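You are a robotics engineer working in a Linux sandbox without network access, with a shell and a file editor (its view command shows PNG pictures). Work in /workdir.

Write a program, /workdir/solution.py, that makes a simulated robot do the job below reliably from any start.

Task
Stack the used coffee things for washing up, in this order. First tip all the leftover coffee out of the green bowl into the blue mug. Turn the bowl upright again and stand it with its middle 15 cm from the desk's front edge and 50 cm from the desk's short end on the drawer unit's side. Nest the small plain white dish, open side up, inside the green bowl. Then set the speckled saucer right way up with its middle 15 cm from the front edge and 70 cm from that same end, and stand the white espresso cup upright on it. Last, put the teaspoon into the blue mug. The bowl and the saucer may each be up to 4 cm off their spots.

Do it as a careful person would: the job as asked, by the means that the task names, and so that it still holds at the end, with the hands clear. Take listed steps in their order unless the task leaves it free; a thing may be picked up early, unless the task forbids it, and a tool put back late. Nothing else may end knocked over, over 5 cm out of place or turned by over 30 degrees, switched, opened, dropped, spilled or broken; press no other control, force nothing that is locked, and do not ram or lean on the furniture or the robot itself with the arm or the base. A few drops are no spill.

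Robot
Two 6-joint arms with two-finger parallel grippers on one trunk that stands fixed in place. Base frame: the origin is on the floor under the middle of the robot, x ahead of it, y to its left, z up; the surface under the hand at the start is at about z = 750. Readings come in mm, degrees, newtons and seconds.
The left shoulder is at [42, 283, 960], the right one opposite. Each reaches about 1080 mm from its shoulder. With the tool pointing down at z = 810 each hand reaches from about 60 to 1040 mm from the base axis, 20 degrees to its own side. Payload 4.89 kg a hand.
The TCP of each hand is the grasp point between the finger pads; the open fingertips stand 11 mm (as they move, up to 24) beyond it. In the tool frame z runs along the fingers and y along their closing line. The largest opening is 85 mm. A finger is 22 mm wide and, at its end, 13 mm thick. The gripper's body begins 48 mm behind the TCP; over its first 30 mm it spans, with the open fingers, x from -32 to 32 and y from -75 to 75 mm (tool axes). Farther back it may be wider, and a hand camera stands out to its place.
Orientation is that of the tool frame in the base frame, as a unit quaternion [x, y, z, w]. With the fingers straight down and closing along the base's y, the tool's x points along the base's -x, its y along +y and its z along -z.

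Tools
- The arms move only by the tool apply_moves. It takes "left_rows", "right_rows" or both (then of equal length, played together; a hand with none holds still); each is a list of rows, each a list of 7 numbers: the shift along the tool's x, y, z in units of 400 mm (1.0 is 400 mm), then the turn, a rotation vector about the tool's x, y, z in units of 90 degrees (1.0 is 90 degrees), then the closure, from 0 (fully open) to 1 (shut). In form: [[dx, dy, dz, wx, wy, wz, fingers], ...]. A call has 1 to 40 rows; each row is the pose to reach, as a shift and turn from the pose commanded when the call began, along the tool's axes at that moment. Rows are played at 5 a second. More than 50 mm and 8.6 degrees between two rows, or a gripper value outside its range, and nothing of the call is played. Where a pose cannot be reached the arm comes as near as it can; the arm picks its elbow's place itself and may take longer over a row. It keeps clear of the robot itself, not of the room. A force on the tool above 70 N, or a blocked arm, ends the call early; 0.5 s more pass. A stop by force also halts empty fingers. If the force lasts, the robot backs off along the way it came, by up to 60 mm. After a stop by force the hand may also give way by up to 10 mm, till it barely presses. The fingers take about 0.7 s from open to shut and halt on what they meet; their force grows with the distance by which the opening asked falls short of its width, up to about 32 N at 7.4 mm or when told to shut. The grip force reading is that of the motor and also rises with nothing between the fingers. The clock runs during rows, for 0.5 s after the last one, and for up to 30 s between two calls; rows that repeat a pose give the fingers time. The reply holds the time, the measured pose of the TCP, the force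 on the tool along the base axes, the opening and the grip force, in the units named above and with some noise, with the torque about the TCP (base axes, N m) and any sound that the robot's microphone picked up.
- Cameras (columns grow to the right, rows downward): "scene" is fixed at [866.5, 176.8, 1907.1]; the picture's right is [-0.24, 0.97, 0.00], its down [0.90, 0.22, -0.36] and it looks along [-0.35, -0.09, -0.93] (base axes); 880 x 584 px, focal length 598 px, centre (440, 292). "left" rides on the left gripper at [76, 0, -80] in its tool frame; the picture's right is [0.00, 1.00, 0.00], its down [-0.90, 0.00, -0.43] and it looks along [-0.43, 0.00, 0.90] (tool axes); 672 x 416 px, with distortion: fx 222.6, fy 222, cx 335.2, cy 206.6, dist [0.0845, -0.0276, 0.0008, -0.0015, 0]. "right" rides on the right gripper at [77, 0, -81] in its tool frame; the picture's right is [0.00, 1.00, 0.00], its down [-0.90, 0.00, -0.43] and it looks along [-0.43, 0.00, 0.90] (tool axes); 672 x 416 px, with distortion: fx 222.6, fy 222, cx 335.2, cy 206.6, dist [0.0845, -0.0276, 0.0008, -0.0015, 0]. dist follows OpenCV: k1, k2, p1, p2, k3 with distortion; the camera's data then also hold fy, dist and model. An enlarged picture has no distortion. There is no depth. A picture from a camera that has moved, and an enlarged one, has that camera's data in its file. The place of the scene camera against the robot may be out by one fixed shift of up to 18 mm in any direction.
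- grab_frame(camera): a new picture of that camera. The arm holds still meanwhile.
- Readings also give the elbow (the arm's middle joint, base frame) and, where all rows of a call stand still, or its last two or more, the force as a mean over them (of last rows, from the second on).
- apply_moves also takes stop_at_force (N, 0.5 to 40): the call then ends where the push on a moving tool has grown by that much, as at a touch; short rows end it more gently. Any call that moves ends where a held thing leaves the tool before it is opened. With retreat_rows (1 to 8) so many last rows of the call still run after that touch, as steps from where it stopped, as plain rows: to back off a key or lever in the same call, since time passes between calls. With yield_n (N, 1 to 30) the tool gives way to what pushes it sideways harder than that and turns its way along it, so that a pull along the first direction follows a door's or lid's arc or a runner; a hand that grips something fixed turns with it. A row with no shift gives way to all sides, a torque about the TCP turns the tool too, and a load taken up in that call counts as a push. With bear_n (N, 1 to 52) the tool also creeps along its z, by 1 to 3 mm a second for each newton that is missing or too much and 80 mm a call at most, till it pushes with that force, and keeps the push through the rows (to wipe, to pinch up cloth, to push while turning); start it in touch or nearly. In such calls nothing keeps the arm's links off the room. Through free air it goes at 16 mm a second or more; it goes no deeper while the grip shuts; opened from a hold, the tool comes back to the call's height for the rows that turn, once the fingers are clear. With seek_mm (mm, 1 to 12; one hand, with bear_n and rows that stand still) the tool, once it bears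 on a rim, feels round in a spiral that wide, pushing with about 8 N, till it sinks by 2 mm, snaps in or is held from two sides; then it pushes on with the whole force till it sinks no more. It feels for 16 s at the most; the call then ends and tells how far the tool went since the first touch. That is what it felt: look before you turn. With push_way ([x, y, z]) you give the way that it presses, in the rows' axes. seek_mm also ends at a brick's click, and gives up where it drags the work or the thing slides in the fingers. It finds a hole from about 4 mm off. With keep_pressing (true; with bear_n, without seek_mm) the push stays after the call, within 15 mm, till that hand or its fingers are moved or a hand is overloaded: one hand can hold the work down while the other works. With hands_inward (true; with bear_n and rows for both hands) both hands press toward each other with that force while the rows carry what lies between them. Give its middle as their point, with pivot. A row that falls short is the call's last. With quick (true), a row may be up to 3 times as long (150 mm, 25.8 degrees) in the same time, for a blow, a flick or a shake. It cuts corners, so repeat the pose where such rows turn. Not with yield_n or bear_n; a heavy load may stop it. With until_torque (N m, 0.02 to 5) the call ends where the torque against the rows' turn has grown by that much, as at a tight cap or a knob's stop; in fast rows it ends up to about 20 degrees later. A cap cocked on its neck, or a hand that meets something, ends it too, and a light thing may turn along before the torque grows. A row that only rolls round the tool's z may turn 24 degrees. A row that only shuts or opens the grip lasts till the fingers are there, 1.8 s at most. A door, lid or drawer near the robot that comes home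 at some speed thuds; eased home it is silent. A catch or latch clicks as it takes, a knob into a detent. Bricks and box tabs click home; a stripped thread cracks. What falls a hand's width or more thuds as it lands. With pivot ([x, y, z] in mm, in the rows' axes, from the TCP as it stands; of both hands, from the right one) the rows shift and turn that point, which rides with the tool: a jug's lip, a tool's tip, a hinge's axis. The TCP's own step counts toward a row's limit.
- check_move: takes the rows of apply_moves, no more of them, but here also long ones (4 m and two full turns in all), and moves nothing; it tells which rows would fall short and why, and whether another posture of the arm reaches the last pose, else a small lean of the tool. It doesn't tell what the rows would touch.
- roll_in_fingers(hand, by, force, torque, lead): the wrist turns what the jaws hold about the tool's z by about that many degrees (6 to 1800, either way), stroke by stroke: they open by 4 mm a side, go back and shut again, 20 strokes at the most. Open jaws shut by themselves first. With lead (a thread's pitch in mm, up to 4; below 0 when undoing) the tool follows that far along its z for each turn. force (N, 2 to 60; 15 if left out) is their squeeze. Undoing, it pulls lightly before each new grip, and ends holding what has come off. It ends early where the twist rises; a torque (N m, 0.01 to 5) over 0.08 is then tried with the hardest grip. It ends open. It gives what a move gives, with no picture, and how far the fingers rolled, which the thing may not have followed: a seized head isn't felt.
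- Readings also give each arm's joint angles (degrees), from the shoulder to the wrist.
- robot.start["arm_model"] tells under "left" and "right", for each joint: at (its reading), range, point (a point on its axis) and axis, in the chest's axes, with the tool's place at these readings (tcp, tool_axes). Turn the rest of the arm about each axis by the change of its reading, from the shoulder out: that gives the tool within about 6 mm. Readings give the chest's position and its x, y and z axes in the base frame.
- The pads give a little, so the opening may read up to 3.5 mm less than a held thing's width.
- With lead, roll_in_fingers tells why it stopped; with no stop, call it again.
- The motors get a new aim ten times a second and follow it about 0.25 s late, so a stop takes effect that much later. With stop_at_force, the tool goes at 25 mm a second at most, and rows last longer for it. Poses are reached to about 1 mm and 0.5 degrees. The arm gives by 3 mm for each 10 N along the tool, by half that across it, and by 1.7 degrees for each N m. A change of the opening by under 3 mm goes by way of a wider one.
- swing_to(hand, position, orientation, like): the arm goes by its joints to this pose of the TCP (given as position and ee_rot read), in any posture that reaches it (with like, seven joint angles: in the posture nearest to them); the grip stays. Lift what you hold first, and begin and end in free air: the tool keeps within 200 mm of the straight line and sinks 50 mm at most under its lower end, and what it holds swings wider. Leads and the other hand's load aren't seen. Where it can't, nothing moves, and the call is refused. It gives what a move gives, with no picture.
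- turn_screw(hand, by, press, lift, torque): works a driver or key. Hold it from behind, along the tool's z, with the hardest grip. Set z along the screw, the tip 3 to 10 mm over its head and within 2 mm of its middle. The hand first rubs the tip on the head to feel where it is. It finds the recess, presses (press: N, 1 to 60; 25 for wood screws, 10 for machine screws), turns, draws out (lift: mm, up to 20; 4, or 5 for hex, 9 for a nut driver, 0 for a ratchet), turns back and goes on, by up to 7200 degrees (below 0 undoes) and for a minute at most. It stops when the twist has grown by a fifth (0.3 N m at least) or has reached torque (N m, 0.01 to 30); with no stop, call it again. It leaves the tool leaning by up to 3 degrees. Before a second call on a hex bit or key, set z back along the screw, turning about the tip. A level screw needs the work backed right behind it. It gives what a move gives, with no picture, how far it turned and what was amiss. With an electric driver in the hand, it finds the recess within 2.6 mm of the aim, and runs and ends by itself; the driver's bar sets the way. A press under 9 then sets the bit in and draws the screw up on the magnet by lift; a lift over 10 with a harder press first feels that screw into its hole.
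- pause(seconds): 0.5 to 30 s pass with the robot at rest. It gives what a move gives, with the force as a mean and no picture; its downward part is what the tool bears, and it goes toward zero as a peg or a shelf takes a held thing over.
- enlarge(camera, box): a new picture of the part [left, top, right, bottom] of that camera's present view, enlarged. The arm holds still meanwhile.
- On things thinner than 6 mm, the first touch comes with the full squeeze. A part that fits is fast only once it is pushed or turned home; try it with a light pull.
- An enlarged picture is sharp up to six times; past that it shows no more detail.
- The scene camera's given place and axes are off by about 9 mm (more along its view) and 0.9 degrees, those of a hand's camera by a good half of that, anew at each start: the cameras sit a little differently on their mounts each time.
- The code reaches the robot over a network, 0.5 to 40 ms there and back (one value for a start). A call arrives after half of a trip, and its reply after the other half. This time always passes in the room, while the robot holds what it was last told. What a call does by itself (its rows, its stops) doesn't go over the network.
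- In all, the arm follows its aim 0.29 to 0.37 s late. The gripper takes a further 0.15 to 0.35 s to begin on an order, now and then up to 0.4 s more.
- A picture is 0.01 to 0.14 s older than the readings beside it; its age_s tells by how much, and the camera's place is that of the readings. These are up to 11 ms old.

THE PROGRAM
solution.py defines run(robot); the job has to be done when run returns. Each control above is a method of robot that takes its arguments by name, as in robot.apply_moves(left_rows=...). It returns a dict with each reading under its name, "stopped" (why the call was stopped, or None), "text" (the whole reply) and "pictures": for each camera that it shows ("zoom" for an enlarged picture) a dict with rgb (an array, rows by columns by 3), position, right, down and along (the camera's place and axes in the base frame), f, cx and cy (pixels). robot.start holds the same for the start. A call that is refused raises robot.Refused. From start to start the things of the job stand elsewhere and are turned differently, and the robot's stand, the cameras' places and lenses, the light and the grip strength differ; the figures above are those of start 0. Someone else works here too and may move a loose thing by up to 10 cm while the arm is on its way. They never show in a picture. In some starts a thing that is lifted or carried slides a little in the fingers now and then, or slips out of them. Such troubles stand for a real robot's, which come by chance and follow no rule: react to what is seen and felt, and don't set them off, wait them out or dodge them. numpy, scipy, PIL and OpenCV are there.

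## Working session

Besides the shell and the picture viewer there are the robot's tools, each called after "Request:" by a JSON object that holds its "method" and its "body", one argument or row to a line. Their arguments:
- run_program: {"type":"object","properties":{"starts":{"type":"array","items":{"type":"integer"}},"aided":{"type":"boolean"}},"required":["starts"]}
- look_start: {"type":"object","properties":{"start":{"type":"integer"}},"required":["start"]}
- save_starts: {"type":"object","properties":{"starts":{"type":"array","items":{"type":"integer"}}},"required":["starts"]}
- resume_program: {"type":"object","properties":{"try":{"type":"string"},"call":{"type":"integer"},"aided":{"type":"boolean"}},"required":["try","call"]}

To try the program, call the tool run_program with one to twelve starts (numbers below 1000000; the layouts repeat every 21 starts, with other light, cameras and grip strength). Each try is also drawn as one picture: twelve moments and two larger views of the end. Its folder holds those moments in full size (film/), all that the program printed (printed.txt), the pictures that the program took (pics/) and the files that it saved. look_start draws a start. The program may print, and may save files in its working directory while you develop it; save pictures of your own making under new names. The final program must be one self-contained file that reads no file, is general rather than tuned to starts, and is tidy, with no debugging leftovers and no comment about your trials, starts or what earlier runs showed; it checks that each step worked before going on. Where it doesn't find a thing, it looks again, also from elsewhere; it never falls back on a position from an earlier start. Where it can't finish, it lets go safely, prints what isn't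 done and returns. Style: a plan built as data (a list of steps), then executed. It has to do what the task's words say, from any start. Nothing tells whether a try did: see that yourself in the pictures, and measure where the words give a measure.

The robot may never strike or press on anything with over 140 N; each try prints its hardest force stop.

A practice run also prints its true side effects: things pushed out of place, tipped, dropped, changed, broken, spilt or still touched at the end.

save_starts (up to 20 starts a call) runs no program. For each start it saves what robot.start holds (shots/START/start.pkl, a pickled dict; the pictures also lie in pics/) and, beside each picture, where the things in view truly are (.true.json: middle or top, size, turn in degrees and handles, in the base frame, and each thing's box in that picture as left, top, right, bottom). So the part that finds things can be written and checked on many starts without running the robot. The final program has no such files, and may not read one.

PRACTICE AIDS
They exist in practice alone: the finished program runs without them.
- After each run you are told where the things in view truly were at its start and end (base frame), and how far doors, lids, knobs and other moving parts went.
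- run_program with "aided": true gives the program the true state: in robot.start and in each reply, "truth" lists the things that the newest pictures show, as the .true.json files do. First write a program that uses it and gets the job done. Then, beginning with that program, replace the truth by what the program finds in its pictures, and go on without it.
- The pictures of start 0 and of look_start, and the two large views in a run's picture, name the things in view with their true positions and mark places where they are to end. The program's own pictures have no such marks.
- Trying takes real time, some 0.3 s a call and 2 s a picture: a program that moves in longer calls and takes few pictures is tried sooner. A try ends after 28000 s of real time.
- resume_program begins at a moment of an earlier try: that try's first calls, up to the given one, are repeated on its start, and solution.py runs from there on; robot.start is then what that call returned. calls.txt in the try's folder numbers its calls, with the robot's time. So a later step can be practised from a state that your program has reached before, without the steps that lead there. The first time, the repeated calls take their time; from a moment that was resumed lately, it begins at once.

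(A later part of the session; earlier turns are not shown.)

```bash
cd /workdir; cat parts/p4_view.py parts/p5_see.py
```

```text
# ---------------------------------------------------------------- pictures

def gripper_hulls(opening):
    """Sets of corners in the tool frame whose hulls cover the gripper in its own camera's picture."""
    def block(x, ys, zs):
        return np.array(list(itertools.product((-x, x), ys, zs)))

    half, tip = opening / 2, fingertip(opening)
    one_side = [block(12.5, (half - 1.5, half + 15), (tip + 1.5, tip - 40)),
                np.vstack([block(17, (half - 2, half + 27), (tip - 38, tip - 56)), block(20, (5, 30), [-62])]),
                np.vstack([block(13, (half + 10, half + 26), [tip - 48]), block(13, (48, 77), (-29, -66))])]
    return one_side + [hull * [1, -1, 1] for hull in one_side] + [block(24, (-38, 38), (-50, -62))]


def ramp(values, none, full):
    return np.clip((values - none) / (full - none), 0, 1).astype(np.float32)


class View:
    """A picture with its camera.  `mount` is how far the camera sits off its given place,
    and `hulls` are sets of points that block the view."""

    def __init__(self, picture, mount=np.zeros(6), hulls=()):
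        self.rgb = picture['rgb']
        self.focal = np.array([picture['f'], picture.get('fy') or picture['f']])
        self.centre = np.array([picture['cx'], picture['cy']])
        self.dist = np.zeros(5) if picture.get('dist') is None else np.array(picture['dist'], float)
        along = unit(picture['along'])
        self.given = frame(picture['position'], unit(np.cross(along, picture['right'])), along)
        self.mounted(mount)
        self.free = np.pad(1 - self.cover(hulls, 0)[2:-2, 2:-2], 2)
        self._sort_colours()

    def _sort_colours(self):
        """Grade each pixel against the desk's orange wood, whatever the light and the cast."""
        red, green, blue = np.moveaxis(np.log(cv2.GaussianBlur(self.rgb.astype(np.float32), (0, 0), 0.7) + 8), 2, 0)
        self.tones = np.dstack([green - red, blue - red, (red + green + blue) / 3])
        wooden = (self.tones[..., 1] < -0.85) & (self.tones[..., 0] < -0.3)
        wood = np.median(self.tones[wooden], 0) if wooden.any() else np.float32([-0.6, -1.45, 4.5])
        greener, bluer = self.tones[..., 0], self.tones[..., 1]
        self.light = self.tones[..., 2] - wood[2]
        self.plain = np.minimum(ramp(bluer / wood[1], 0.68, 0.40), ramp(greener / wood[0], 0.78, 0.48))
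        self.unlike_wood = ramp(greener / wood[0], 0.92, 0.62)
        white = self.plain * ramp(self.light, -1.2, -0.6) * ramp(np.maximum(greener, bluer), 0.10, 0.02)
        black = ramp(self.light, -1.3, -1.7)
        self.shades = {'white': white,
                       'green': np.maximum(self.plain * ramp(greener, -0.06, 0.03), black),
                       'blue': self.plain * ramp(bluer - greener, -0.02, 0.12),
                       'dark': ramp(self.light, 0, -0.3) * self.unlike_wood,
                       'black': black}

    def mounted(self, mount):
        self.pose = self.given @ at(mount[:3]) @ turn(mount[3:], 1)
        self.eye = self.pose[:3, 3]

    def without(self, hulls):
        """The same view with these sets of points blocked out."""
        view = copy.copy(self)
        view.free = self.free * (1 - self.cover(hulls, 2))
        return view

    def cover(self, hulls, margin):
        """An image that is 1 over these sets of points, each grown sideways by the margin."""
        image = np.zeros(self.rgb.shape[:2], np.float32)
        for hull in hulls:
            grown = (hull[:, None] + heading(np.arange(0, 360, 45.0)) * margin).reshape(-1, 3)
            if np.all(self.rays(grown)[:, 2] > 5):
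                cv2.fillConvexPoly(image, cv2.convexHull(self.pixels(grown).round().astype(np.int32)), 1)
        return image

    def pixels(self, points):
        local = self.rays(points)
        flat = np.clip(local[..., :2] / np.maximum(local[..., 2:], 1e-3), -9, 9)
        x, y = flat[..., 0], flat[..., 1]
        k1, k2, p1, p2, k3 = self.dist
        r2 = np.minimum(x * x + y * y, 3.0)
        swell = 1 + r2 * (k1 + r2 * (k2 + r2 * k3))
        bent = np.stack([x * swell + 2 * p1 * x * y + p2 * (r2 + 2 * x * x),
                         y * swell + p1 * (r2 + 2 * y * y) + 2 * p2 * x * y], -1)
        return bent * self.focal + self.centre

    def rays(self, points):
        """Directions to the points in the camera's own axes."""
        return (points - self.eye) @ self.pose[:3, :3]

    def hits(self, rays, z):
        ways = rays @ self.pose[:3, :3].T
        return self.eye + ways * (z - self.eye[2]) / ways[..., 2:]

    def sample(self, image, points):
        """The image's values at a table of points, and 1 where the point is in plain view."""
        where = self.pixels(points).astype(np.float32)
        return (cv2.remap(image, where, None, cv2.INTER_LINEAR, borderMode=cv2.BORDER_REPLICATE),
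                cv2.remap(self.free, where, None, cv2.INTER_NEAREST))


def level_grid(middle, reach, pitch, z):
    """A square table of points at height z; x grows down its rows and y along them."""
    steps = np.arange(-round(reach / pitch), round(reach / pitch) + 1) * pitch
    x, y = np.meshgrid(middle[0] + steps, middle[1] + steps, indexing='ij')
    return np.dstack([x, y, np.full_like(x, z, dtype=float)])


def same_spots(a, b, search):
    """Rays of two views to the same marks on the desk, found by matching patches of its top."""
    half, pitch = 13, 1.5
    grid = level_grid((a.hits(UP, DESK_Z) + b.hits(UP, DESK_Z)) / 2, 420, pitch, DESK_Z)
    (one, seen_a), (other, seen_b) = (view.sample(view.light, grid) for view in (a, b))
    one, other = (cv2.GaussianBlur(g, (0, 0), 1) - cv2.GaussianBlur(g, (0, 0), 5) for g in (one, other))
    reach = half + search
    seen = cv2.erode(np.uint8(seen_a * seen_b), np.ones((2 * half + 9,) * 2, np.uint8))
    seen[:reach] = seen[-reach:] = seen[:, :reach] = seen[:, -reach:] = 0
    marks = cv2.goodFeaturesToTrack(one, 220, 0.002, 12, mask=seen, blockSize=9)
    pairs = []
    for j, i in [] if marks is None else marks[:, 0].astype(int):
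        fit = cv2.matchTemplate(other[i - reach:i + reach + 1, j - reach:j + reach + 1],
                                one[i - half:i + half + 1, j - half:j + half + 1], cv2.TM_CCOEFF_NORMED)
        u, v = np.unravel_index(fit.argmax(), fit.shape)
        if fit[u, v] > 0.7 and 0 < min(u, v) and max(u, v) < 2 * search:
            shift = [u + summit(fit[u - 1:u + 2, v]) - search, v + summit(fit[u, v - 1:v + 2]) - search, 0]
            pairs.append([grid[i, j], grid[i, j] + pitch * np.array(shift)])
    pairs = np.reshape(pairs, (-1, 2, 3))
    return a.rays(pairs[:, 0]), b.rays(pairs[:, 1])


def summit(three):
    """Where the peak lies between three samples whose middle one is the highest."""
    return (three[0] - three[2]) / (2 * (three[0] - 2 * three[1] + three[2]) - 1e-9)


def calibrate(views):
    """The mount that makes several views of one hand's camera agree on the desk top."""
    def misses(mount):
        for view in views:
            view.mounted(mount)
        return np.concatenate([(a.hits(from_a, DESK_Z) - b.hits(from_b, DESK_Z))[:, :2]
                               for a, b, from_a, from_b in matches])

    def softened(mount, scale):
        miss = misses(mount)
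        size = np.linalg.norm(miss, axis=1, keepdims=True) + 1e-9
        return np.r_[(miss / size * scale * np.sqrt(np.log1p((size / scale) ** 2))).ravel(),
                     mount / [8, 8, 12, 1, 1, 1]]

    mount = np.zeros(6)
    for search, scales in ((16, (4, 2, 1)), (4, (1, 0.5))):
        matches = [(a, b, *same_spots(a, b, search)) for a, b in itertools.combinations(views, 2)]
        for scale in scales:
            mount = least_squares(softened, mount, args=(scale,)).x
        agreeing = np.sum(np.linalg.norm(misses(mount), axis=1) < 1.2)
    if agreeing < 40:
        raise Trouble('the views of a hand camera do not agree')
    return mount


# ---------------------------------------------------------------- finding things

def mean_under(values, seen, kernel):
    """The mean of the values that are seen under the kernel, and the share that is seen."""
    kernel = np.float32(kernel) / np.sum(kernel)
    share = cv2.filter2D(seen, -1, kernel, borderType=cv2.BORDER_CONSTANT)
    return cv2.filter2D(values * seen, -1, kernel, borderType=cv2.BORDER_CONSTANT) / np.maximum(share, 0.05), share


def peaks(score, grid, count, spacing):
    """The best places of a table of scores, each with its score."""
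    score = score.copy()
    for _ in range(count):
        index = np.unravel_index(score.argmax(), score.shape)
        yield grid[index], score[index]
        score[np.linalg.norm(grid - grid[index], axis=-1) < spacing] = -9


def rim_places(thing, views, near, reach):
    """Places within reach where a disc of the thing's colour and size lies at the height of its rim."""
    pitch = 2.0
    grid = level_grid(near, reach + thing.rim + 10, pitch, near[2] + thing.height)
    radius = np.linalg.norm(level_grid([0, 0], thing.rim + 10, pitch, 0), axis=-1)
    bands = [(0, thing.rim - 8), (thing.rim - 8, thing.rim - 1.5), (thing.rim + 1.5, thing.rim + 8)]
    total, weight = 0, 0.15
    for view in views:
        shade, seen = view.sample(view.shades[thing.inside], grid)
        (core, _), (inner, share), (outer, _) = (
            mean_under(shade, seen, (radius >= a) & (radius < b)) for a, b in bands)
        vote = ramp(share, 0.35, 0.8)
        total, weight = total + vote * (inner - outer) * (0.5 + core / 2), weight + vote
    within = np.linalg.norm(grid[..., :2] - near[:2], axis=-1) <= reach
    return [(place - UP * thing.height, score)
            for place, score in peaks(total / weight * within, grid, 3, thing.rim)]


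def fit_rim(thing, views, pose, axes, play):
    """Move the pose till the rim lies on the pictures' edges.  `play` is how far it is likely to
    shift along and turn about the given axes.  Gives the pose and the share of the rim that shows."""
    def moved(amounts):
        return axes @ at(amounts[:3]) @ turn(amounts[3:], 1) @ inverse(axes) @ pose

    ways = heading(np.arange(0, 360, 4.0))
    offsets = np.arange(-16, 16.1, 0.25)
    circle = ways * thing.rim + UP * thing.height
    chance, total = np.random.default_rng(0), np.zeros(6)
    for _ in range(2):
        now = moved(total * play)
        drifts = np.array([placed(inverse(now) @ moved(total * play + step), circle) - circle for step in np.eye(6)])
        table = placed(now, circle[:, None] + ways[:, None] * offsets[:, None])
        edges, slopes = [], []
        for view in views:
            tones, seen = view.sample(view.tones, table)
            eye = placed(inverse(now), view.eye) - UP * thing.height
            blur = max(0.5, 0.6 * np.linalg.norm(eye) / view.focal[0]) / 0.25
            steps = np.gradient(gaussian_filter(tones, (40 / thing.rim, blur, 0), mode=('wrap', 'nearest', 'nearest')), axis=1)
            edge = np.linalg.norm(steps * [1, 1, 0.4], axis=-1) * blur
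            shown = seen[:, 40:-40].min(1) > 0
            edges.append((edge / (edge + 0.06) * seen)[shown])
            outward = ways + np.outer((thing.rim - ways @ eye) / eye[2], UP)
            slopes.append((np.sum(drifts * outward, -1).T * play)[shown])
        edges, slopes = np.vstack(edges), np.vstack(slopes)
        if len(edges) < 25:
            return pose, 0.0

        def strengths(moves):
            index = np.clip(np.rint((moves @ slopes.T - offsets[0]) / 0.25).astype(int), 0, len(offsets) - 1)
            return edges[np.arange(len(edges)), index]

        best = np.zeros(6)
        for shrink in 0.6 ** np.arange(8):
            moves = np.vstack([best, best + chance.normal(size=(900, 6)) * shrink])
            best = moves[np.argmax(strengths(moves).mean(1) - 0.005 * np.sum((total + moves) ** 2, 1))]
        total = total + best
    return moved(total * play), np.mean(strengths(best[None]) > 0.3)


def find_handle(thing, views, place):
    """The bearing of the handle, and how plainly it shows in the thing's outside colour."""
    bearings = np.arange(0, 360, 5.0)
    loop = [(0.3, 0.8), (0.6, 0.78), (0.8, 0.65), (0.82, 0.55), (0.75, 0.45)]
    points = np.stack([place + heading(bearings) * (thing.rim + out * thing.handle) + UP * up * thing.height
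                       for out, up in loop], 1)
    total, weight = 0.35, 1.0
    for view in views:
        shade, seen = view.sample(view.shades[thing.outside], points)
        seen = seen * (1 - view.sample(view.cover([place + thing.outline()[:-1]], 3), points)[0])
        total, weight = total + (shade * seen).sum(1), weight + seen.sum(1)
    score = gaussian_filter(total / weight, 1, mode='wrap')
    return bearings[score.argmax()], score.max()


def spoon_marks(view, grid):
    """How much each point stands out from the wood about it, as a thin grey or dark thing does."""
    tones, seen = view.sample(view.tones, grid)
    size = 2 * int(22 / (grid[1, 0, 0] - grid[0, 0, 0])) + 1
    about = cv2.medianBlur(np.uint8(np.clip(tones * 30 + 80, 0, 255)), size) / np.float32(30) - 80 / 30
    greener, bluer, lighter = np.moveaxis(tones - about, 2, 0)
    mark = np.maximum(ramp(bluer + greener, 0.05, 0.7), 0.8 * ramp(-lighter, 0.15, 0.8) * ramp(greener, -0.25, -0.1))
    return np.maximum(mark, view.sample(view.plain, grid)[0]), seen


def find_spoon(views, near, reach):
    """The pose of the spoon on the desk, and how well its outline matches."""
    pitch = 1.25
    grid = level_grid(near, reach + 90, pitch, DESK_Z + SPOON.height / 2)
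    marks, seen = np.swapaxes([spoon_marks(view, grid) for view in views], 0, 1)
    marks, seen = (marks * seen).sum(0) / np.maximum(seen.sum(0), 1), seen.max(0)
    ring = heading(np.arange(25, 340, 15.0) + 180) @ [1, 1j, 0]
    oval = ring.real * 22.5 + ring.imag * 14.5j
    shaft = np.arange(-115, -25, 4.0)
    bands = [np.r_[oval * 0.45, oval * 0.85], oval * 1.35,
             np.r_[shaft - 2j, shaft + 2j], np.r_[shaft - 10j, shaft + 10j, -125, -130]]

    def scores(trials):
        """Each trial is the middle of the spoon's bowl, and the spoon's bearing."""
        means = []
        for band in bands:
            points = (trials[:, :2] - grid[0, 0, :2]) @ [[1], [1j]] + np.exp(1j * np.radians(trials[:, 2:])) * band
            where = np.float32(np.dstack([points.imag, points.real]) / pitch)
            shown = cv2.remap(seen, where, None, cv2.INTER_LINEAR).mean(1)
            means.append(cv2.remap(marks, where, None, cv2.INTER_LINEAR).mean(1) / np.maximum(shown, 0.5))
        return np.sqrt(np.maximum(means[0] - means[1], 0) * np.maximum(means[2] - means[3], 0))

    blobs = cv2.GaussianBlur(marks, (0, 0), 7 / pitch) - cv2.GaussianBlur(marks, (0, 0), 20 / pitch)
    blobs *= np.linalg.norm(grid[..., :2] - near[:2], axis=-1) <= reach + 50
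    nearby = np.array(list(itertools.product((-6, -2, 2, 6), (-6, -2, 2, 6), range(0, 360, 3))))
    found, chance = [], np.random.default_rng(0)
    for place, _ in peaks(blobs[::2, ::2], grid[::2, ::2], 10 + int(reach / 5), 18):
        trials = nearby + [*place[:2], 0]
        found.append(trials[scores(trials).argmax()])
    trials = np.array(found)
    for shrink in 0.6 ** np.arange(5):
        best = trials[scores(trials).argmax()]
        trials = np.vstack([best, best + chance.normal(size=(600, 3)) * 3 * shrink])
    return at([*best[:2], DESK_Z]) @ turn(UP, best[2]) @ at(-47.5 * X), scores(best[None])[0]


def rim_filled(thing, views, pose):
    """How much the band just inside the rim is unlike the desk's wood, and the share of it that is in view."""
    band = placed(pose, heading(np.arange(0, 360, 6.0))[:, None] * (thing.rim - np.arange(3, 9))[:, None]
                  + UP * thing.height)
    filled, seen = np.swapaxes([view.sample(view.unlike_wood, band) for view in views], 0, 1)
    return np.sum(filled * seen) / max(seen.sum(), 1), seen.max(0).mean()


def confirm(thing, views, place):
    """The thing's exact pose if it stands within some mm of the place, else None."""
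    pose, share = fit_rim(thing, views, at(place), at(place), np.array([3.5, 3.5, 0, 0, 0, 0]))
    return pose if share > 0.72 and rim_filled(thing, views, pose)[0] > 0.6 else None


def find(thing, views, expected, reach):
    """The pose of the thing if the views show it within reach of where it is expected, else None.
    The two cups are told apart by their handles."""
    near = expected[:3, 3]
    if thing is SPOON:
        pose, score = find_spoon(views, near, reach)
        return pose if score > 0.5 else None
    pose = confirm(thing, views, near)
    if pose is None:
        poses = (confirm(thing, views, place) for place, score in rim_places(thing, views, near, reach) if score > 0.25)
        pose = next((pose for pose in poses if pose is not None and (
            thing not in (CUP, DARK_CUP) or (find_handle(CUP, views, pose[:3, 3])[1] > 0.47) == (thing is CUP))), None)
    if pose is None:
        return None
    angle, plainly = find_handle(thing, views, pose[:3, 3]) if thing.handle else (0, 0)
    return pose @ turn(UP, angle if plainly > (0.25 if thing is DARK_CUP else 0.47) else bearing(expected[:3, 0]))


def is_empty(bowl, view, pose):
    """True if the part of the bowl's bottom that is in view is no darker than its wall, as coffee would be."""
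    eye = placed(inverse(pose), view.eye)
    bottom = level_grid([0, 0], bowl.foot, 2, FLOOR + 2)
    at_rim = bottom + (eye - bottom) * (bowl.height - FLOOR) / (eye[2] - FLOOR)
    light, seen = view.sample(view.light, placed(pose, bottom))
    seen = ((seen > 0) & (np.linalg.norm(bottom[..., :2], axis=-1) < bowl.foot - 12)
            & (np.linalg.norm(at_rim[..., :2], axis=-1) < bowl.rim - 7))
    far_wall = heading(bearing(-eye) + np.arange(-60, 61, 5.0)[None]) * (bowl.rim - 6) + UP * (bowl.height - 14)
    wall = np.median(view.sample(view.light, placed(pose, far_wall))[0])
    return seen.any() and np.mean(light[seen] < wall - 0.45) < 0.15


def spoon_in(mug, view, place):
    """How plainly a thin bar shows that rises from the mug's bottom and leans out over its rim."""
    steps = np.r_[np.linspace(0.55, 0.9, 12), np.linspace(1.1, 1.25, 6)]
    ways = heading(np.arange(0, 360, 2.0))
    best = 0.0
    for back, side in itertools.product((10, 25), (-12, -6, 0, 6, 12)):
        foot = place + UP * FLOOR - ways * back + np.cross(UP, ways) * side
        rise = place + ways * (mug.rim - 5) + UP * mug.height - foot
        bar = foot[:, None] + rise[:, None] * steps[:, None]
        across = unit(np.cross(rise, bar[:, -1] - view.eye))[:, None] * 6.5
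        (middle, seen), (one, _), (other, _) = (view.sample(view.tones, bar + across * k) for k in (0, 1, -1))
        ridge = np.sqrt(np.maximum(np.sum((middle - one) * (middle - other), -1), 0)) * seen
        best = max(best, np.minimum(np.median(ridge[:, :12], 1), np.median(ridge[:, 12:], 1)).max())
    return best


def find_corner(views):
    """The x of the desk's front edge and the y of its end on the drawer side, the robot's left."""
    grid = level_grid([450, 450], 330, 1.5, DESK_Z)
    wood, seen = np.swapaxes([view.sample(ramp(view.tones[..., 1], -0.6, -1.0) * (1 - view.shades['black']), grid)
                              for view in views], 0, 1)
    wood = np.where(seen > 0, wood, 1).min(0) * seen.max(0)
    sums = cv2.integral(wood - 0.5 * seen.max(0))
    i, j = np.unravel_index((sums[-1] - sums).argmax(), sums.shape)
    if min(i, j) < 10 or max(i, j) > len(grid) - 10:
        raise Trouble("the desk's corner is not in view")
    return grid[i, j, :2] - 0.75


def find_clutter(views, corner, known):
    """Posts over whatever stands on the desk beside the known things.
    A place counts as filled up to the height at which the views see bare desk through it."""
    grid = level_grid([corner[0] + 395, corner[1] - 720], 380, 5.0, DESK_Z)
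    outlines = [placed(pose, thing.outline()) for thing, pose in known.items()]
    layers = []
    for view in views:
        filled = np.maximum(view.plain * ramp(view.light, 0.6, 0.35), ramp(view.light, -0.9, -1.3))
        layers.append((view, np.dstack([filled, 1 - view.cover(outlines, 12)])))
    top, standing = np.zeros(grid.shape[:2], np.float32), True
    for height in (4, 14, 24, 34, 44, 54):
        bare = seen = 0
        for view, layer in layers:
            values, shown = view.sample(layer, grid + UP * height)
            shown = shown * values[..., 1]
            bare, seen = bare + shown * (values[..., 0] < 0.3), seen + shown
        standing = standing & (bare <= 0.2 * seen) & (seen > 1)
        top[standing] = height + 8
    top = cv2.dilate(cv2.morphologyEx(top, cv2.MORPH_OPEN, np.ones((2, 2))), np.ones((3, 3)))[1::3, 1::3]
    places = grid[1::3, 1::3][top > 0]
    return np.column_stack([places[:, :2], np.tile([0, 9], (len(places), 1)), DESK_Z + top[top > 0]])
```

```bash
cd /workdir; cat parts/p6_hand.py parts/p7_grips.py
```

```text
# ---------------------------------------------------------------- moving a hand

BRISK, STEADY, GENTLE, CREEP = (40, 7.5), (24, 5.0), (9, 2.5), (4, 1.5)     # mm and degrees a row


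def raised(poses, by):
    poses = np.array(poses)
    poses[..., 2, 3] += by
    return poses


class Hand:
    """One arm with its gripper and its camera."""

    def __init__(self, cell, side):
        self.cell, self.side = cell, side
        self.arm = Arm(cell.readings, side)
        self.opening = FULL_OPENING
        self.mount = np.zeros(6)
        self.load = self.grip = self.held = None    # the thing, its Grip, its pose in the tool frame

    def reading(self, name):
        return self.cell.readings[f'{self.side}_{name}']

    @property
    def pose(self):
        pose = at(self.reading('position'))
        pose[:3, :3] = Rotation.from_quat(self.reading('ee_rot')).as_matrix()
        return pose

    def snap(self):
        """A picture, with the gripper's outline in it."""
        picture = self.cell.call('grab_frame', camera=self.side)['pictures'][self.side]
        return picture, [placed(self.pose, hull) for hull in gripper_hulls(self.reading('width'))]

    def look(self, hulls=()):
        picture, gripper = self.snap()
        return View(picture, self.mount, [*gripper, *hulls])

    def balls(self, poses, opening):
        """Balls round arm, hand, fingers and load at each pose, and the joint readings there."""
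        parts = [HAND_BALLS, finger_balls(opening)]
        if self.load:
            points = placed(self.held, self.load.outline() - UP * self.grip.droop)
            parts.append(np.column_stack([points, np.full(len(points), 2.0)]))
        joints = self.arm.joints(poses)
        return np.concatenate([self.arm.balls(joints), carried(poses, np.vstack(parts))], 1), joints

    def _play(self, poses, touch=None):
        """One call through the poses; True if it ended at the touch that was asked for."""
        steps = inverse(self.pose) @ poses
        rows = np.column_stack([steps[:, :3, 3] / 400,
                                Rotation.from_matrix(steps[:, :3, :3]).as_rotvec(degrees=True) / 90,
                                np.full(len(poses), 1 - self.opening / FULL_OPENING)])
        options = {'stop_at_force': touch} if touch else {}
        stopped = self.cell.call('apply_moves', **{f'{self.side}_rows': rows.tolist()}, **options)['stopped']
        if stopped and not (touch and 'as much as was asked' in stopped):
            raise Trouble(stopped)
        return bool(stopped)

    def follow(self, path, pace, touch=None):
        """Go through the poses, easing in and out; True if a touch ended it."""
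        path = np.concatenate([self.pose[None], np.reshape(path, (-1, 4, 4))])
        shifts = np.linalg.norm(np.diff(path[:, :3, 3], axis=0), axis=1)
        angles = angle_between(path[:-1], path[1:])
        efforts = np.maximum(shifts / pace[0], angles / pace[1]) + 1e-6
        knots = np.r_[0, np.cumsum(efforts)]
        calls = np.r_[0, np.cumsum(np.maximum(efforts / 37, angles / 160))]
        cuts = np.interp(np.linspace(0, calls[-1], math.ceil(calls[-1]) + 1), calls, knots)
        for begin, end in zip(cuts, cuts[1:]):
            count = math.ceil(end - begin) + (2 if end - begin > 1 else 0)
            speeds = np.minimum(np.minimum(np.arange(count), np.arange(count)[::-1]) + 1, 3)
            where = np.minimum(begin + (end - begin) * np.cumsum(speeds) / speeds.sum(), knots[-1])
            if self._play(blend(path, knots, where), touch):
                return True
        if np.linalg.norm(self.pose[:3, 3] - path[-1, :3, 3]) > 7 + shifts.sum() / 80:
            raise Trouble(f'the {self.side} hand fell short of its aim')
        return False

    def set_fingers(self, opening):
        self.opening = opening
        self._play(self.pose[None])

    def _sweeps(self, goal):
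        """Ways to the goal, each with its cost.  They turn about the upright either way round,
        evenly, late or early, and go straight or bowed."""
        here = self.pose
        quat = Rotation.from_matrix(goal[:3, :3] @ here[:3, :3].T).as_quat()
        twist = wrapped(2 * math.degrees(math.atan2(quat[2], quat[3])))
        shift = goal[:3, 3] - here[:3, 3]
        aside = heading(bearing(shift) + 90)
        for lag, spin in itertools.product((0, 1, -1), (twist, twist - math.copysign(360, twist))):
            share = np.linspace(0, 1, int(max(np.linalg.norm(shift) / 14, abs(spin) / 5) * (1 + abs(lag))) + 12)
            turned = share - lag * share * (1 - share)
            path = np.array([turn(UP, spin * s) for s in turned]) @ blend([here, turn(UP, -spin) @ goal], [0, 1], turned)
            moved = share + lag * share * (1 - share)
            for bow in (0, -60, 60, -140, 140, -260, 260):
                path[:, :3, 3] = here[:3, 3] + np.outer(moved, shift) + np.outer(np.sin(moved * np.pi), aside * bow)
                yield path.copy(), abs(bow) + abs(spin) + 150 * abs(lag)

    def _gaps(self, path, obstacles):
        balls, joints = self.balls(path, self.reading('width'))
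        gaps = np.minimum(obstacles.gap(balls), (balls[..., 2] - balls[..., 3]).min(1) - DESK_Z)
        sound = (self.arm.ease(joints) > -4) & (np.abs(np.diff(joints, axis=0, prepend=joints[:1])).max(1) < 45)
        return np.where(sound, gaps, -99.0)

    def route(self, goal):
        """The cheapest clear way to the goal; it rises only as far as it has to."""
        obstacles = self.cell.obstacles(self)
        margin = 16.0 if self.load else 30.0
        first, last = (self._gaps(pose[None], obstacles)[0] for pose in (self.pose, goal))
        lifts = np.array([0, 15, 30, 50, 75, 110, 160])
        best, least = None, np.inf
        for path, detour in self._sweeps(goal):
            if detour >= least:
                continue
            gone = np.r_[0, np.cumsum(np.linalg.norm(np.diff(path[:, :3, 3], axis=0), axis=1) + 2)]
            wanted = np.minimum(margin, np.minimum(first + gone / 5, last + (gone[-1] - gone) / 5) - 1)
            clear = np.array([self._gaps(raised(path, lift), obstacles) >= wanted for lift in lifts])
            if not clear.any(0).all():
                continue
            need = lifts[clear.argmax(0)]
            rise = (need - 0.7 * np.maximum(np.abs(gone[:, None] - gone) - 20, 0)).max(1)
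            path = raised(path, rise)
            cost = detour + 3 * rise.mean()
            if cost < least and np.all(self._gaps(path, obstacles) >= wanted - 4):
                best, least = np.concatenate([path, goal[None]]), cost
        return best

    def travel(self, goal):
        """Go to the goal through free air, by way of the hand's place of rest if need be."""
        pace = STEADY if self.load else BRISK
        path = self.route(goal)
        if path is None and not self.load:
            path = self.route(self.cell.rest(self))
            if path is not None:
                self.follow(path, pace)
                path = self.route(goal)
        if path is None:
            raise Trouble(f'the {self.side} hand finds no clear way')
        self.follow(path, pace)


# ---------------------------------------------------------------- ways to take hold

ALL_ROUND = np.arange(0, 360, 15.0)


@dataclass
class Grip:
    """Tool poses in the thing's frame, and what the fingers do there."""
    pose: np.ndarray        # where the fingers take hold
    entry: np.ndarray       # from where they move in
    opening: float          # on the way in and out
    squeeze: float          # the opening asked for in order to hold
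    widths: tuple           # between these readings the thing is held
    cost: float = 0.0
    spins: np.ndarray = None    # turns about the thing's axis at which the grip may be taken
    on_desk: bool = False       # the fingertips feel for the desk before they move in
    felt: bool = True           # the reading of the opening tells whether the thing is still there
    shove: float = 0.0          # how far the thing slides away from the fingers as they move in
    droop: float = 0.0          # how far its free side sinks once it is lifted

    @property
    def hover(self):
        """From here the camera sees the whole thing."""
        return raised(self.entry @ at(-45 * UP), 35)


def downward(point, yaw=0.0, lean=0.0):
    """The tool at a point, fingers down, closing along y before the yaw, leaning to point along x."""
    return at(point) @ turn(UP, yaw) @ turn(Y, -lean) @ frame([0, 0, 0], Y, -UP)


def rim_grips(thing, depth):
    """One finger inside the wall and one outside, the fingertips that far under the rim."""
    wall = at([thing.rim - 1.5, 0, thing.height]) @ turn(Y, bearing([thing.height, thing.rim - thing.foot]))
    for yaw, lean in itertools.product((90, -90), (0, 20, -20)):
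        pose = wall @ downward([0, 0, fingertip(4) - depth], yaw, lean)
        yield Grip(pose, pose @ at(-(depth + 12) * UP), 34, 0, (0.8, 11), abs(lean) / 3, ALL_ROUND)


def inside_grips(thing):
    """Both fingers inside, spread against the wall, so that nothing stands out beyond the rim."""
    spread = 2 * thing.rim - 30
    for lean in (0, 15, -15, 30, -30):
        pose = downward([lean / 8, 0, thing.height - 13], 0, lean) @ at(-fingertip(spread) * UP)
        yield Grip(pose, raised(pose, 36), spread - 19, spread, (spread - 6, spread + 8), abs(lean) / 3, ALL_ROUND, felt=False)


def body_grips(thing):
    """Across the body, clear of the handle."""
    spins = np.r_[-45:46:15, 135:226:15]
    for lean in (0, 18, -18, 33, -33):
        pose = downward(UP * (thing.height - 13), 0, lean)
        yield Grip(pose, pose @ at(-42 * UP), 80, 0, (2 * thing.rim - 10, 2 * thing.rim + 5), abs(lean) / 5, spins)


def edge_grips(thing):
    """Slanting, with the lower finger slid along the desk under the edge."""
    opening, slant = 40.0, 50.0
    for yaw in (90, -90):
        tool = turn(Y, slant) @ downward([0, 0, 0], yaw)
        lower_tip = placed(tool, [0, -math.copysign(opening / 2, yaw), fingertip(opening)])
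        pose = at([thing.rim - 10, 0, 9] - lower_tip) @ tool
        yield Grip(pose, at([19, 0, 10]) @ pose, opening, 0, (0.7, 12), 0, ALL_ROUND,
                   on_desk=True, shove=9, droop=30)


def handle_grips(spoon):
    """Across the spoon's handle, for choice near its end and leaning toward its bowl."""
    for from_end, lean, cant, roll in itertools.product((52, 70), (30, 15, 0, -15, -30), (0, 8, -8), (0, 180)):
        tips = at([from_end - spoon.length / 2, 0, 2 + abs(lean) / 5.5 + abs(cant) / 3]) @ turn(X, cant)
        pose = tips @ downward([0, 0, 0], 0, lean) @ at(-fingertip(24) * UP) @ turn(UP, roll)
        cost = (30 - lean) / 5 + abs(cant) + (from_end - 52) / 3
        yield Grip(pose, raised(pose, 12), 24, 0, (2, 14), cost, np.zeros(1), on_desk=True)


GRIPS = {BOWL: list(rim_grips(BOWL, 30)), DISH: list(inside_grips(DISH)), SAUCER: list(edge_grips(SAUCER)),
         CUP: list(body_grips(CUP)), SPOON: list(handle_grips(SPOON))}


def spun(pose, spins, poses):
    """For each spin about the upright of `pose`, the row of poses given in its frame."""
    return np.array([pose @ turn(UP, spin) @ np.array(poses) for spin in spins])
```

```bash
cd /workdir; cat parts/p8_cell.py
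```

```text
# ---------------------------------------------------------------- the robot at the desk

# Where each hand looks from at first: depth, distance from the desk's end, height, yaw, lean.
OUTLOOKS = {'right': [(130, 900, 330, 0, 0), (390, 800, 310, -80, 0), (340, 720, 290, 15, 18)],
            'left': [(80, 330, 350, 0, 0), (390, 620, 310, 80, 0), (340, 520, 290, -15, 18)]}
SEARCH_REACH = 130.0


class Cell:
    """The two hands, and what is known about the desk and the things on it."""

    def __init__(self, robot):
        self.robot, self.readings = robot, dict(robot.start)
        self.left, self.right = self.hands = [Hand(self, 'left'), Hand(self, 'right')]
        self.corner = None
        self.clutter = np.array([[800, 0, 0, 700, DESK_Z + 130]])     # until the desk has been looked at
        self.where = {}

    def call(self, control, **arguments):
        try:
            reply = getattr(self.robot, control)(**arguments)
        except self.robot.Refused as refusal:
            raise Trouble(f'{control} was refused: {refusal}') from refusal
        self.readings.update(reply)
        return reply

    def spot(self, depth, along, height=0.0):
        """The point that far behind the desk's front edge, from its drawer end, and over its top."""
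        return np.array([self.corner[0] + depth, self.corner[1] - along, DESK_Z + height])

    def other(self, hand):
        return self.right if hand is self.left else self.left

    def holder(self, thing):
        return next((hand for hand in self.hands if hand.load is thing), None)

    # ------------------------------------------------------------ room to move

    def rest(self, hand):
        return downward([390, 350, DESK_Z + 350] if hand is self.left else [330, -560, DESK_Z + 370])

    def send_to_rest(self, hand):
        if not hand.load and np.linalg.norm((hand.pose - self.rest(hand))[:3, 3]) > 70:
            hand.travel(self.rest(hand))

    def obstacles(self, hand, without=(), other_resting=False):
        other = self.other(hand)
        pose = self.rest(other) if other_resting and not other.load else other.pose
        posts = [post for thing, place in self.where.items()
                 if thing not in without and not self.holder(thing) for post in thing.posts(place)]
        boxes = [np.sort([self.spot(*corner) for corner in np.transpose(box)], 0)
                 for box in KEEP_OUT.values() if self.corner is not None]
        return Obstacles(np.vstack([self.clutter, *posts]), np.reshape(boxes, (-1, 2, 3)),
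                         other.balls(pose[None], FULL_OPENING)[0][0])

    def best_way(self, hand, ways, opening, without):
        """Which of the ways, each a row of tool poses, the arm manages best, and a mark for it
        that is below zero if it does not manage any."""
        count, length = ways.shape[:2]
        balls, joints = hand.balls(ways.reshape(-1, 4, 4), opening)
        ease = hand.arm.ease(joints).reshape(count, length).min(1)
        joints = np.nan_to_num(joints.reshape(count, length, 6))
        sound = (ease > 2) & (np.abs(np.diff(joints, axis=1)).max((1, 2), initial=0) < 90)
        if not sound.any():
            return 0, -1000.0
        balls = balls[np.repeat(sound, length)]
        over_desk = (balls[:, :BALLS_BEFORE_FINGERS, 2] - balls[:, :BALLS_BEFORE_FINGERS, 3]).min(1) - DESK_Z
        gaps = np.full(count, -99.0)
        gaps[sound] = np.minimum(self.obstacles(hand, without, True).gap(balls), over_desk).reshape(-1, length).min(1)
        travel = np.abs(joints[:, 0] - hand.arm.joints(hand.pose[None])).max(1)
        marks = 20 + np.minimum(gaps, 25) + np.minimum(gaps, 8) + 0.4 * np.minimum(ease, 30) - 0.03 * travel
        marks = np.where(gaps > 0, marks, gaps - 500)
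        return marks.argmax(), marks.max()

    # ------------------------------------------------------------ looking

    def tour(self, hand, shift=0.0):
        """Pictures from the hand's outlooks."""
        self.send_to_rest(self.other(hand))
        hand.set_fingers(FULL_OPENING)
        snaps = []
        for depth, along, height, yaw, lean in OUTLOOKS[hand.side]:
            hand.travel(downward(self.spot(depth - shift, along + shift, height), yaw, lean))
            snaps.append(hand.snap())
        return snaps

    def survey(self, attempt):
        """Measure the desk, set the cameras right and find every thing."""
        self.left.travel(raised(self.rest(self.left), 30 * attempt))
        self.corner = find_corner([self.left.look()])
        views = []
        for hand in (self.right, self.left):
            snaps = self.tour(hand, 35 * attempt)
            hand.mount = calibrate([View(picture, hulls=hulls) for picture, hulls in snaps])
            views += [View(picture, hand.mount, hulls) for picture, hulls in snaps]
        self.corner = find_corner(views[3:])
        for thing in (BOWL, MUG, DISH, SAUCER, CUP, DARK_CUP, SPOON):
            self.notice(thing, views, self.spot(380, 720), 430)
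        self.clutter = find_clutter(views, self.corner, self.where)

    def masked(self, views, thing, near):
        """The views with the other things blocked out, but for those that the thing stands in or bears."""
        poses = {other: pose for other, pose in self.where.items() if apart(pose[:3, 3], near) > 25}
        poses.update({hand.load: hand.pose @ hand.held for hand in self.hands if hand.load})
        hulls = [placed(pose, other.outline()) for other, pose in poses.items() if other is not thing]
        return [view.without(hulls) for view in views]

    def notice(self, thing, views, near, reach):
        """Note where the views show the thing; False if they do not show it."""
        facing = bearing(self.where[thing][:3, 0]) if thing in self.where else 0
        pose = find(thing, self.masked(views, thing, near), at(near) @ turn(UP, facing), reach)
        if pose is not None:
            self.where[thing] = pose
        return pose is not None

    def glance(self, hand, thing):
        """Look for the thing about its last known place, and for any other that has plainly left its own."""
        views = [hand.look()]
        for other, pose in list(self.where.items()):
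            if other not in (thing, SPOON) and not self.holder(other):
                filled, seen = rim_filled(other, self.masked(views, other, pose[:3, 3]), pose)
                if seen > 0.6 and filled < 0.55:
                    self.notice(other, views, pose[:3, 3], SEARCH_REACH)
        return self.notice(thing, views, self.where[thing][:3, 3], SEARCH_REACH)

    def watch(self, hand, thing):
        """Carry the load to where the hand's camera sees the thing past it, and look for the thing anew."""
        top = at(self.place_of(thing)[:3, 3] + UP * thing.height)
        tool = inverse(hand.held)
        eye, way = placed(tool, CAMERA), tool[:3, 2]
        for heights in ((35, 90), (150,)):
            sighted = [eye - way * (eye[2] + height) / way[2] for height in heights]
            self.bring(hand, np.concatenate([spun(top, ALL_ROUND, [at(-point)]) for point in sighted]), ())
            if self.glance(hand, thing):
                return
        self.search(thing)

    def views_of(self, point):
        """Views of the point by a hand that is free: one from over it, then one at a slant."""
        for leans in ((0, 15), (-18,)):
            tools = np.array([downward(point, yaw, lean) for yaw in ALL_ROUND for lean in leans])
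            ways = (tools @ at([-20, 0, -190]))[:, None]
            hand, (index, mark) = max(((hand, self.best_way(hand, ways, FULL_OPENING, ()))
                                       for hand in self.hands if not hand.load),
                                      key=lambda choice: choice[1][1] - apart(choice[0].pose[:3, 3], point) / 40)
            if mark > 0:
                self.send_to_rest(self.other(hand))
                hand.travel(ways[index, 0])
                yield hand.look()

    def stands_at(self, thing, place, slack):
        """Look whether the thing stands that near the place."""
        found = any(self.notice(thing, [view], place, SEARCH_REACH) for view in self.views_of(place))
        return found and apart(self.where[thing][:3, 3], place) < slack

    def search(self, thing):
        """Look for a thing that is not where it was: over that place, then all over the desk."""
        if thing in self.where:
            near = np.r_[self.where[thing][:2, 3], DESK_Z]
            if any(self.notice(thing, [view], near, 200) for view in self.views_of(near)):
                return
        for hand in self.hands:
            if not hand.load:
                views = [View(picture, hand.mount, hulls) for picture, hulls in self.tour(hand, 25)]
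                if self.notice(thing, views, self.spot(380, 720), 430):
                    return
        for hand in self.hands:
            self.send_to_rest(hand)
        overview = View(self.call('grab_frame', camera='scene')['pictures']['scene'])
        if not self.notice(thing, [overview], self.spot(380, 720), 430):
            raise Trouble(f'the {thing.name} is nowhere to be seen')

    def place_of(self, thing):
        if thing not in self.where:
            self.search(thing)
        return self.where[thing]

    # ------------------------------------------------------------ taking and leaving things

    def choose_grip(self, thing, uses, without):
        """The hand, grip and spin that best take the thing and then go one of the ways in `uses`."""
        choices = []
        for hand, grip in itertools.product(self.hands, GRIPS[thing]):
            ways = spun(self.place_of(thing), grip.spins, [grip.hover, grip.entry, grip.pose])
            index, mark = self.best_way(hand, ways, grip.opening, [thing, *without])
            if mark > 0:
                mark += self.best_way(hand, uses @ grip.pose, grip.opening, [thing, *without])[1] - grip.cost
            choices.append((mark, hand, grip, grip.spins[index]))
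        mark, *choice = max(choices, key=lambda choice: choice[0])
        if mark < 0:
            raise Trouble(f'there is no room to take the {thing.name}')
        return choice

    def fetch(self, thing, uses, without=()):
        """Take the thing and lift it clear; gives the hand that holds it."""
        if self.holder(thing):
            return self.holder(thing)
        for _ in range(4):
            hand, grip, spin = self.choose_grip(thing, uses, without)
            before = dict(self.where)
            self.send_to_rest(self.other(hand))
            hand.opening = grip.opening
            hand.travel(before[thing] @ turn(UP, spin) @ grip.hover)
            if not self.glance(hand, thing):
                self.search(thing)
            elif all(apart(pose[:3, 3], self.where[each][:3, 3]) < 10 and angle_between(pose, self.where[each]) < 15
                     for each, pose in before.items()):
                self.take(hand, thing, grip, spin)
                return hand
        raise Trouble(f'the {thing.name} does not stay in one place')

    def take(self, hand, thing, grip, spin):
        base = self.where[thing] @ turn(UP, spin)
        entry, pose = base @ grip.entry, base @ grip.pose
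        hand.follow(entry, STEADY)
        if grip.on_desk:
            if not hand.follow(raised(entry, pose[2, 3] - entry[2, 3] - 9), CREEP, touch=3):
                raise Trouble('the fingers did not feel the desk')
            if hand.pose[2, 3] > pose[2, 3] + 4:
                raise Trouble(f'the fingers met something beside the {thing.name}')
            pose = raised(pose, hand.pose[2, 3] + 2.5 - pose[2, 3])
            hand.follow([raised(hand.pose, 2.5), pose], CREEP)
        elif hand.follow(pose, GENTLE, touch=3):
            raise Trouble(f'the fingers met something on their way to the {thing.name}')
        hand.set_fingers(grip.squeeze)
        hand.load, hand.grip = thing, grip
        hand.held = inverse(hand.pose) @ base @ at(-grip.shove * X) @ turn(UP, -spin if thing is CUP else 0)
        self.check_hold(hand)
        hand.follow(raised(hand.pose, 24 + grip.droop), GENTLE)
        self.check_hold(hand, hand.look())

    def check_hold(self, hand, view=None):
        """Make sure that the load is still there, and with a view, see how it sits in the fingers."""
        thing, grip, pose = hand.load, hand.grip, hand.pose @ hand.held
        there = grip.widths[0] < hand.reading('width') < grip.widths[1]
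        if there and view and not grip.on_desk:
            pinch = hand.pose @ at(UP * (fingertip(hand.reading('width')) - 10))
            pose, share = fit_rim(thing, [view], pose, pinch, np.array([2, 0.8, 3, 1.2, 4, 0.3]))
            there = share > 0.6 or grip.felt
            if share > 0.6:
                hand.held = inverse(hand.pose) @ pose
        if not there:
            self.where[thing] = at([*pose[:2, 3], DESK_Z]) @ turn(UP, bearing(pose[:3, 0]))
            hand.load = None
            hand.set_fingers(grip.opening)
            raise Trouble(f'the {thing.name} is not in the fingers')

    def bring(self, hand, ways, without):
        """Carry the load to the beginning of the best of its ways; gives that way's index."""
        index, mark = self.best_way(hand, ways @ inverse(hand.held), hand.reading('width'), without)
        if mark < 0:
            raise Trouble(f'there is no room to bring the {hand.load.name}')
        self.send_to_rest(self.other(hand))
        hand.travel(ways[index, 0] @ inverse(hand.held))
        self.check_hold(hand)
        return index

    def lower(self, hand, pose, deeper):
        """Go down to the tool pose and that much deeper, but only till the load touches
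        or the fingers are about to."""
        poses = np.array([raised(pose, height) for height in np.arange(24, -deeper - 1, -1)])
        balls = carried(poses, np.vstack([finger_balls(hand.reading('width')), finger_balls(hand.grip.opening)]))
        clear = self.obstacles(hand).gap(balls) > 1.5
        hand.follow(raised(pose, min(hand.pose[2, 3] - pose[2, 3], 40 + hand.grip.droop)), GENTLE)
        hand.follow(poses[max(np.cumprod(clear).sum() - 1, 0)], GENTLE, touch=3)

    def set_down(self, hand, target):
        """Stand the load upright at the target, and draw the fingers out the way they came in."""
        thing, grip = hand.load, hand.grip
        pose = target @ inverse(hand.held)
        self.lower(hand, pose, 8)
        hand.load, self.where[thing] = None, target
        if grip.droop:
            hand.set_fingers(14)
            hand.follow(raised(pose, 1), CREEP, touch=5)
        base = hand.pose @ inverse(grip.pose)
        hand.set_fingers(grip.opening)
        hand.follow(base @ grip.entry, GENTLE)
        hand.follow(base @ grip.hover, STEADY)

    def recover(self):
        """After a trouble: see whether a load is still held, and bring the fingers up into free air."""
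        self.call('pause', seconds=1)
        for hand in self.hands:
            if hand.load:
                with contextlib.suppress(Trouble):
                    self.check_hold(hand, hand.look())
            if not hand.load and hand.pose[2, 3] < DESK_Z + 130:
                hand.follow(raised(hand.pose, DESK_Z + 130 - hand.pose[2, 3]), GENTLE)

    def let_go(self):
        """Leave whatever is held on the nearest free place, and bring the hands to rest."""
        for hand in self.hands:
            if hand.load:
                places = level_grid(self.spot(260, 650), 160, 80, DESK_Z).reshape(-1, 3)
                over = at(UP * (28 + hand.grip.droop))
                ways = np.concatenate([spun(at(place), ALL_ROUND[::3], [over, np.eye(4)]) for place in places])
                self.set_down(hand, ways[self.bring(hand, ways, ()), -1])
        for hand in self.hands:
            self.send_to_rest(hand)
```

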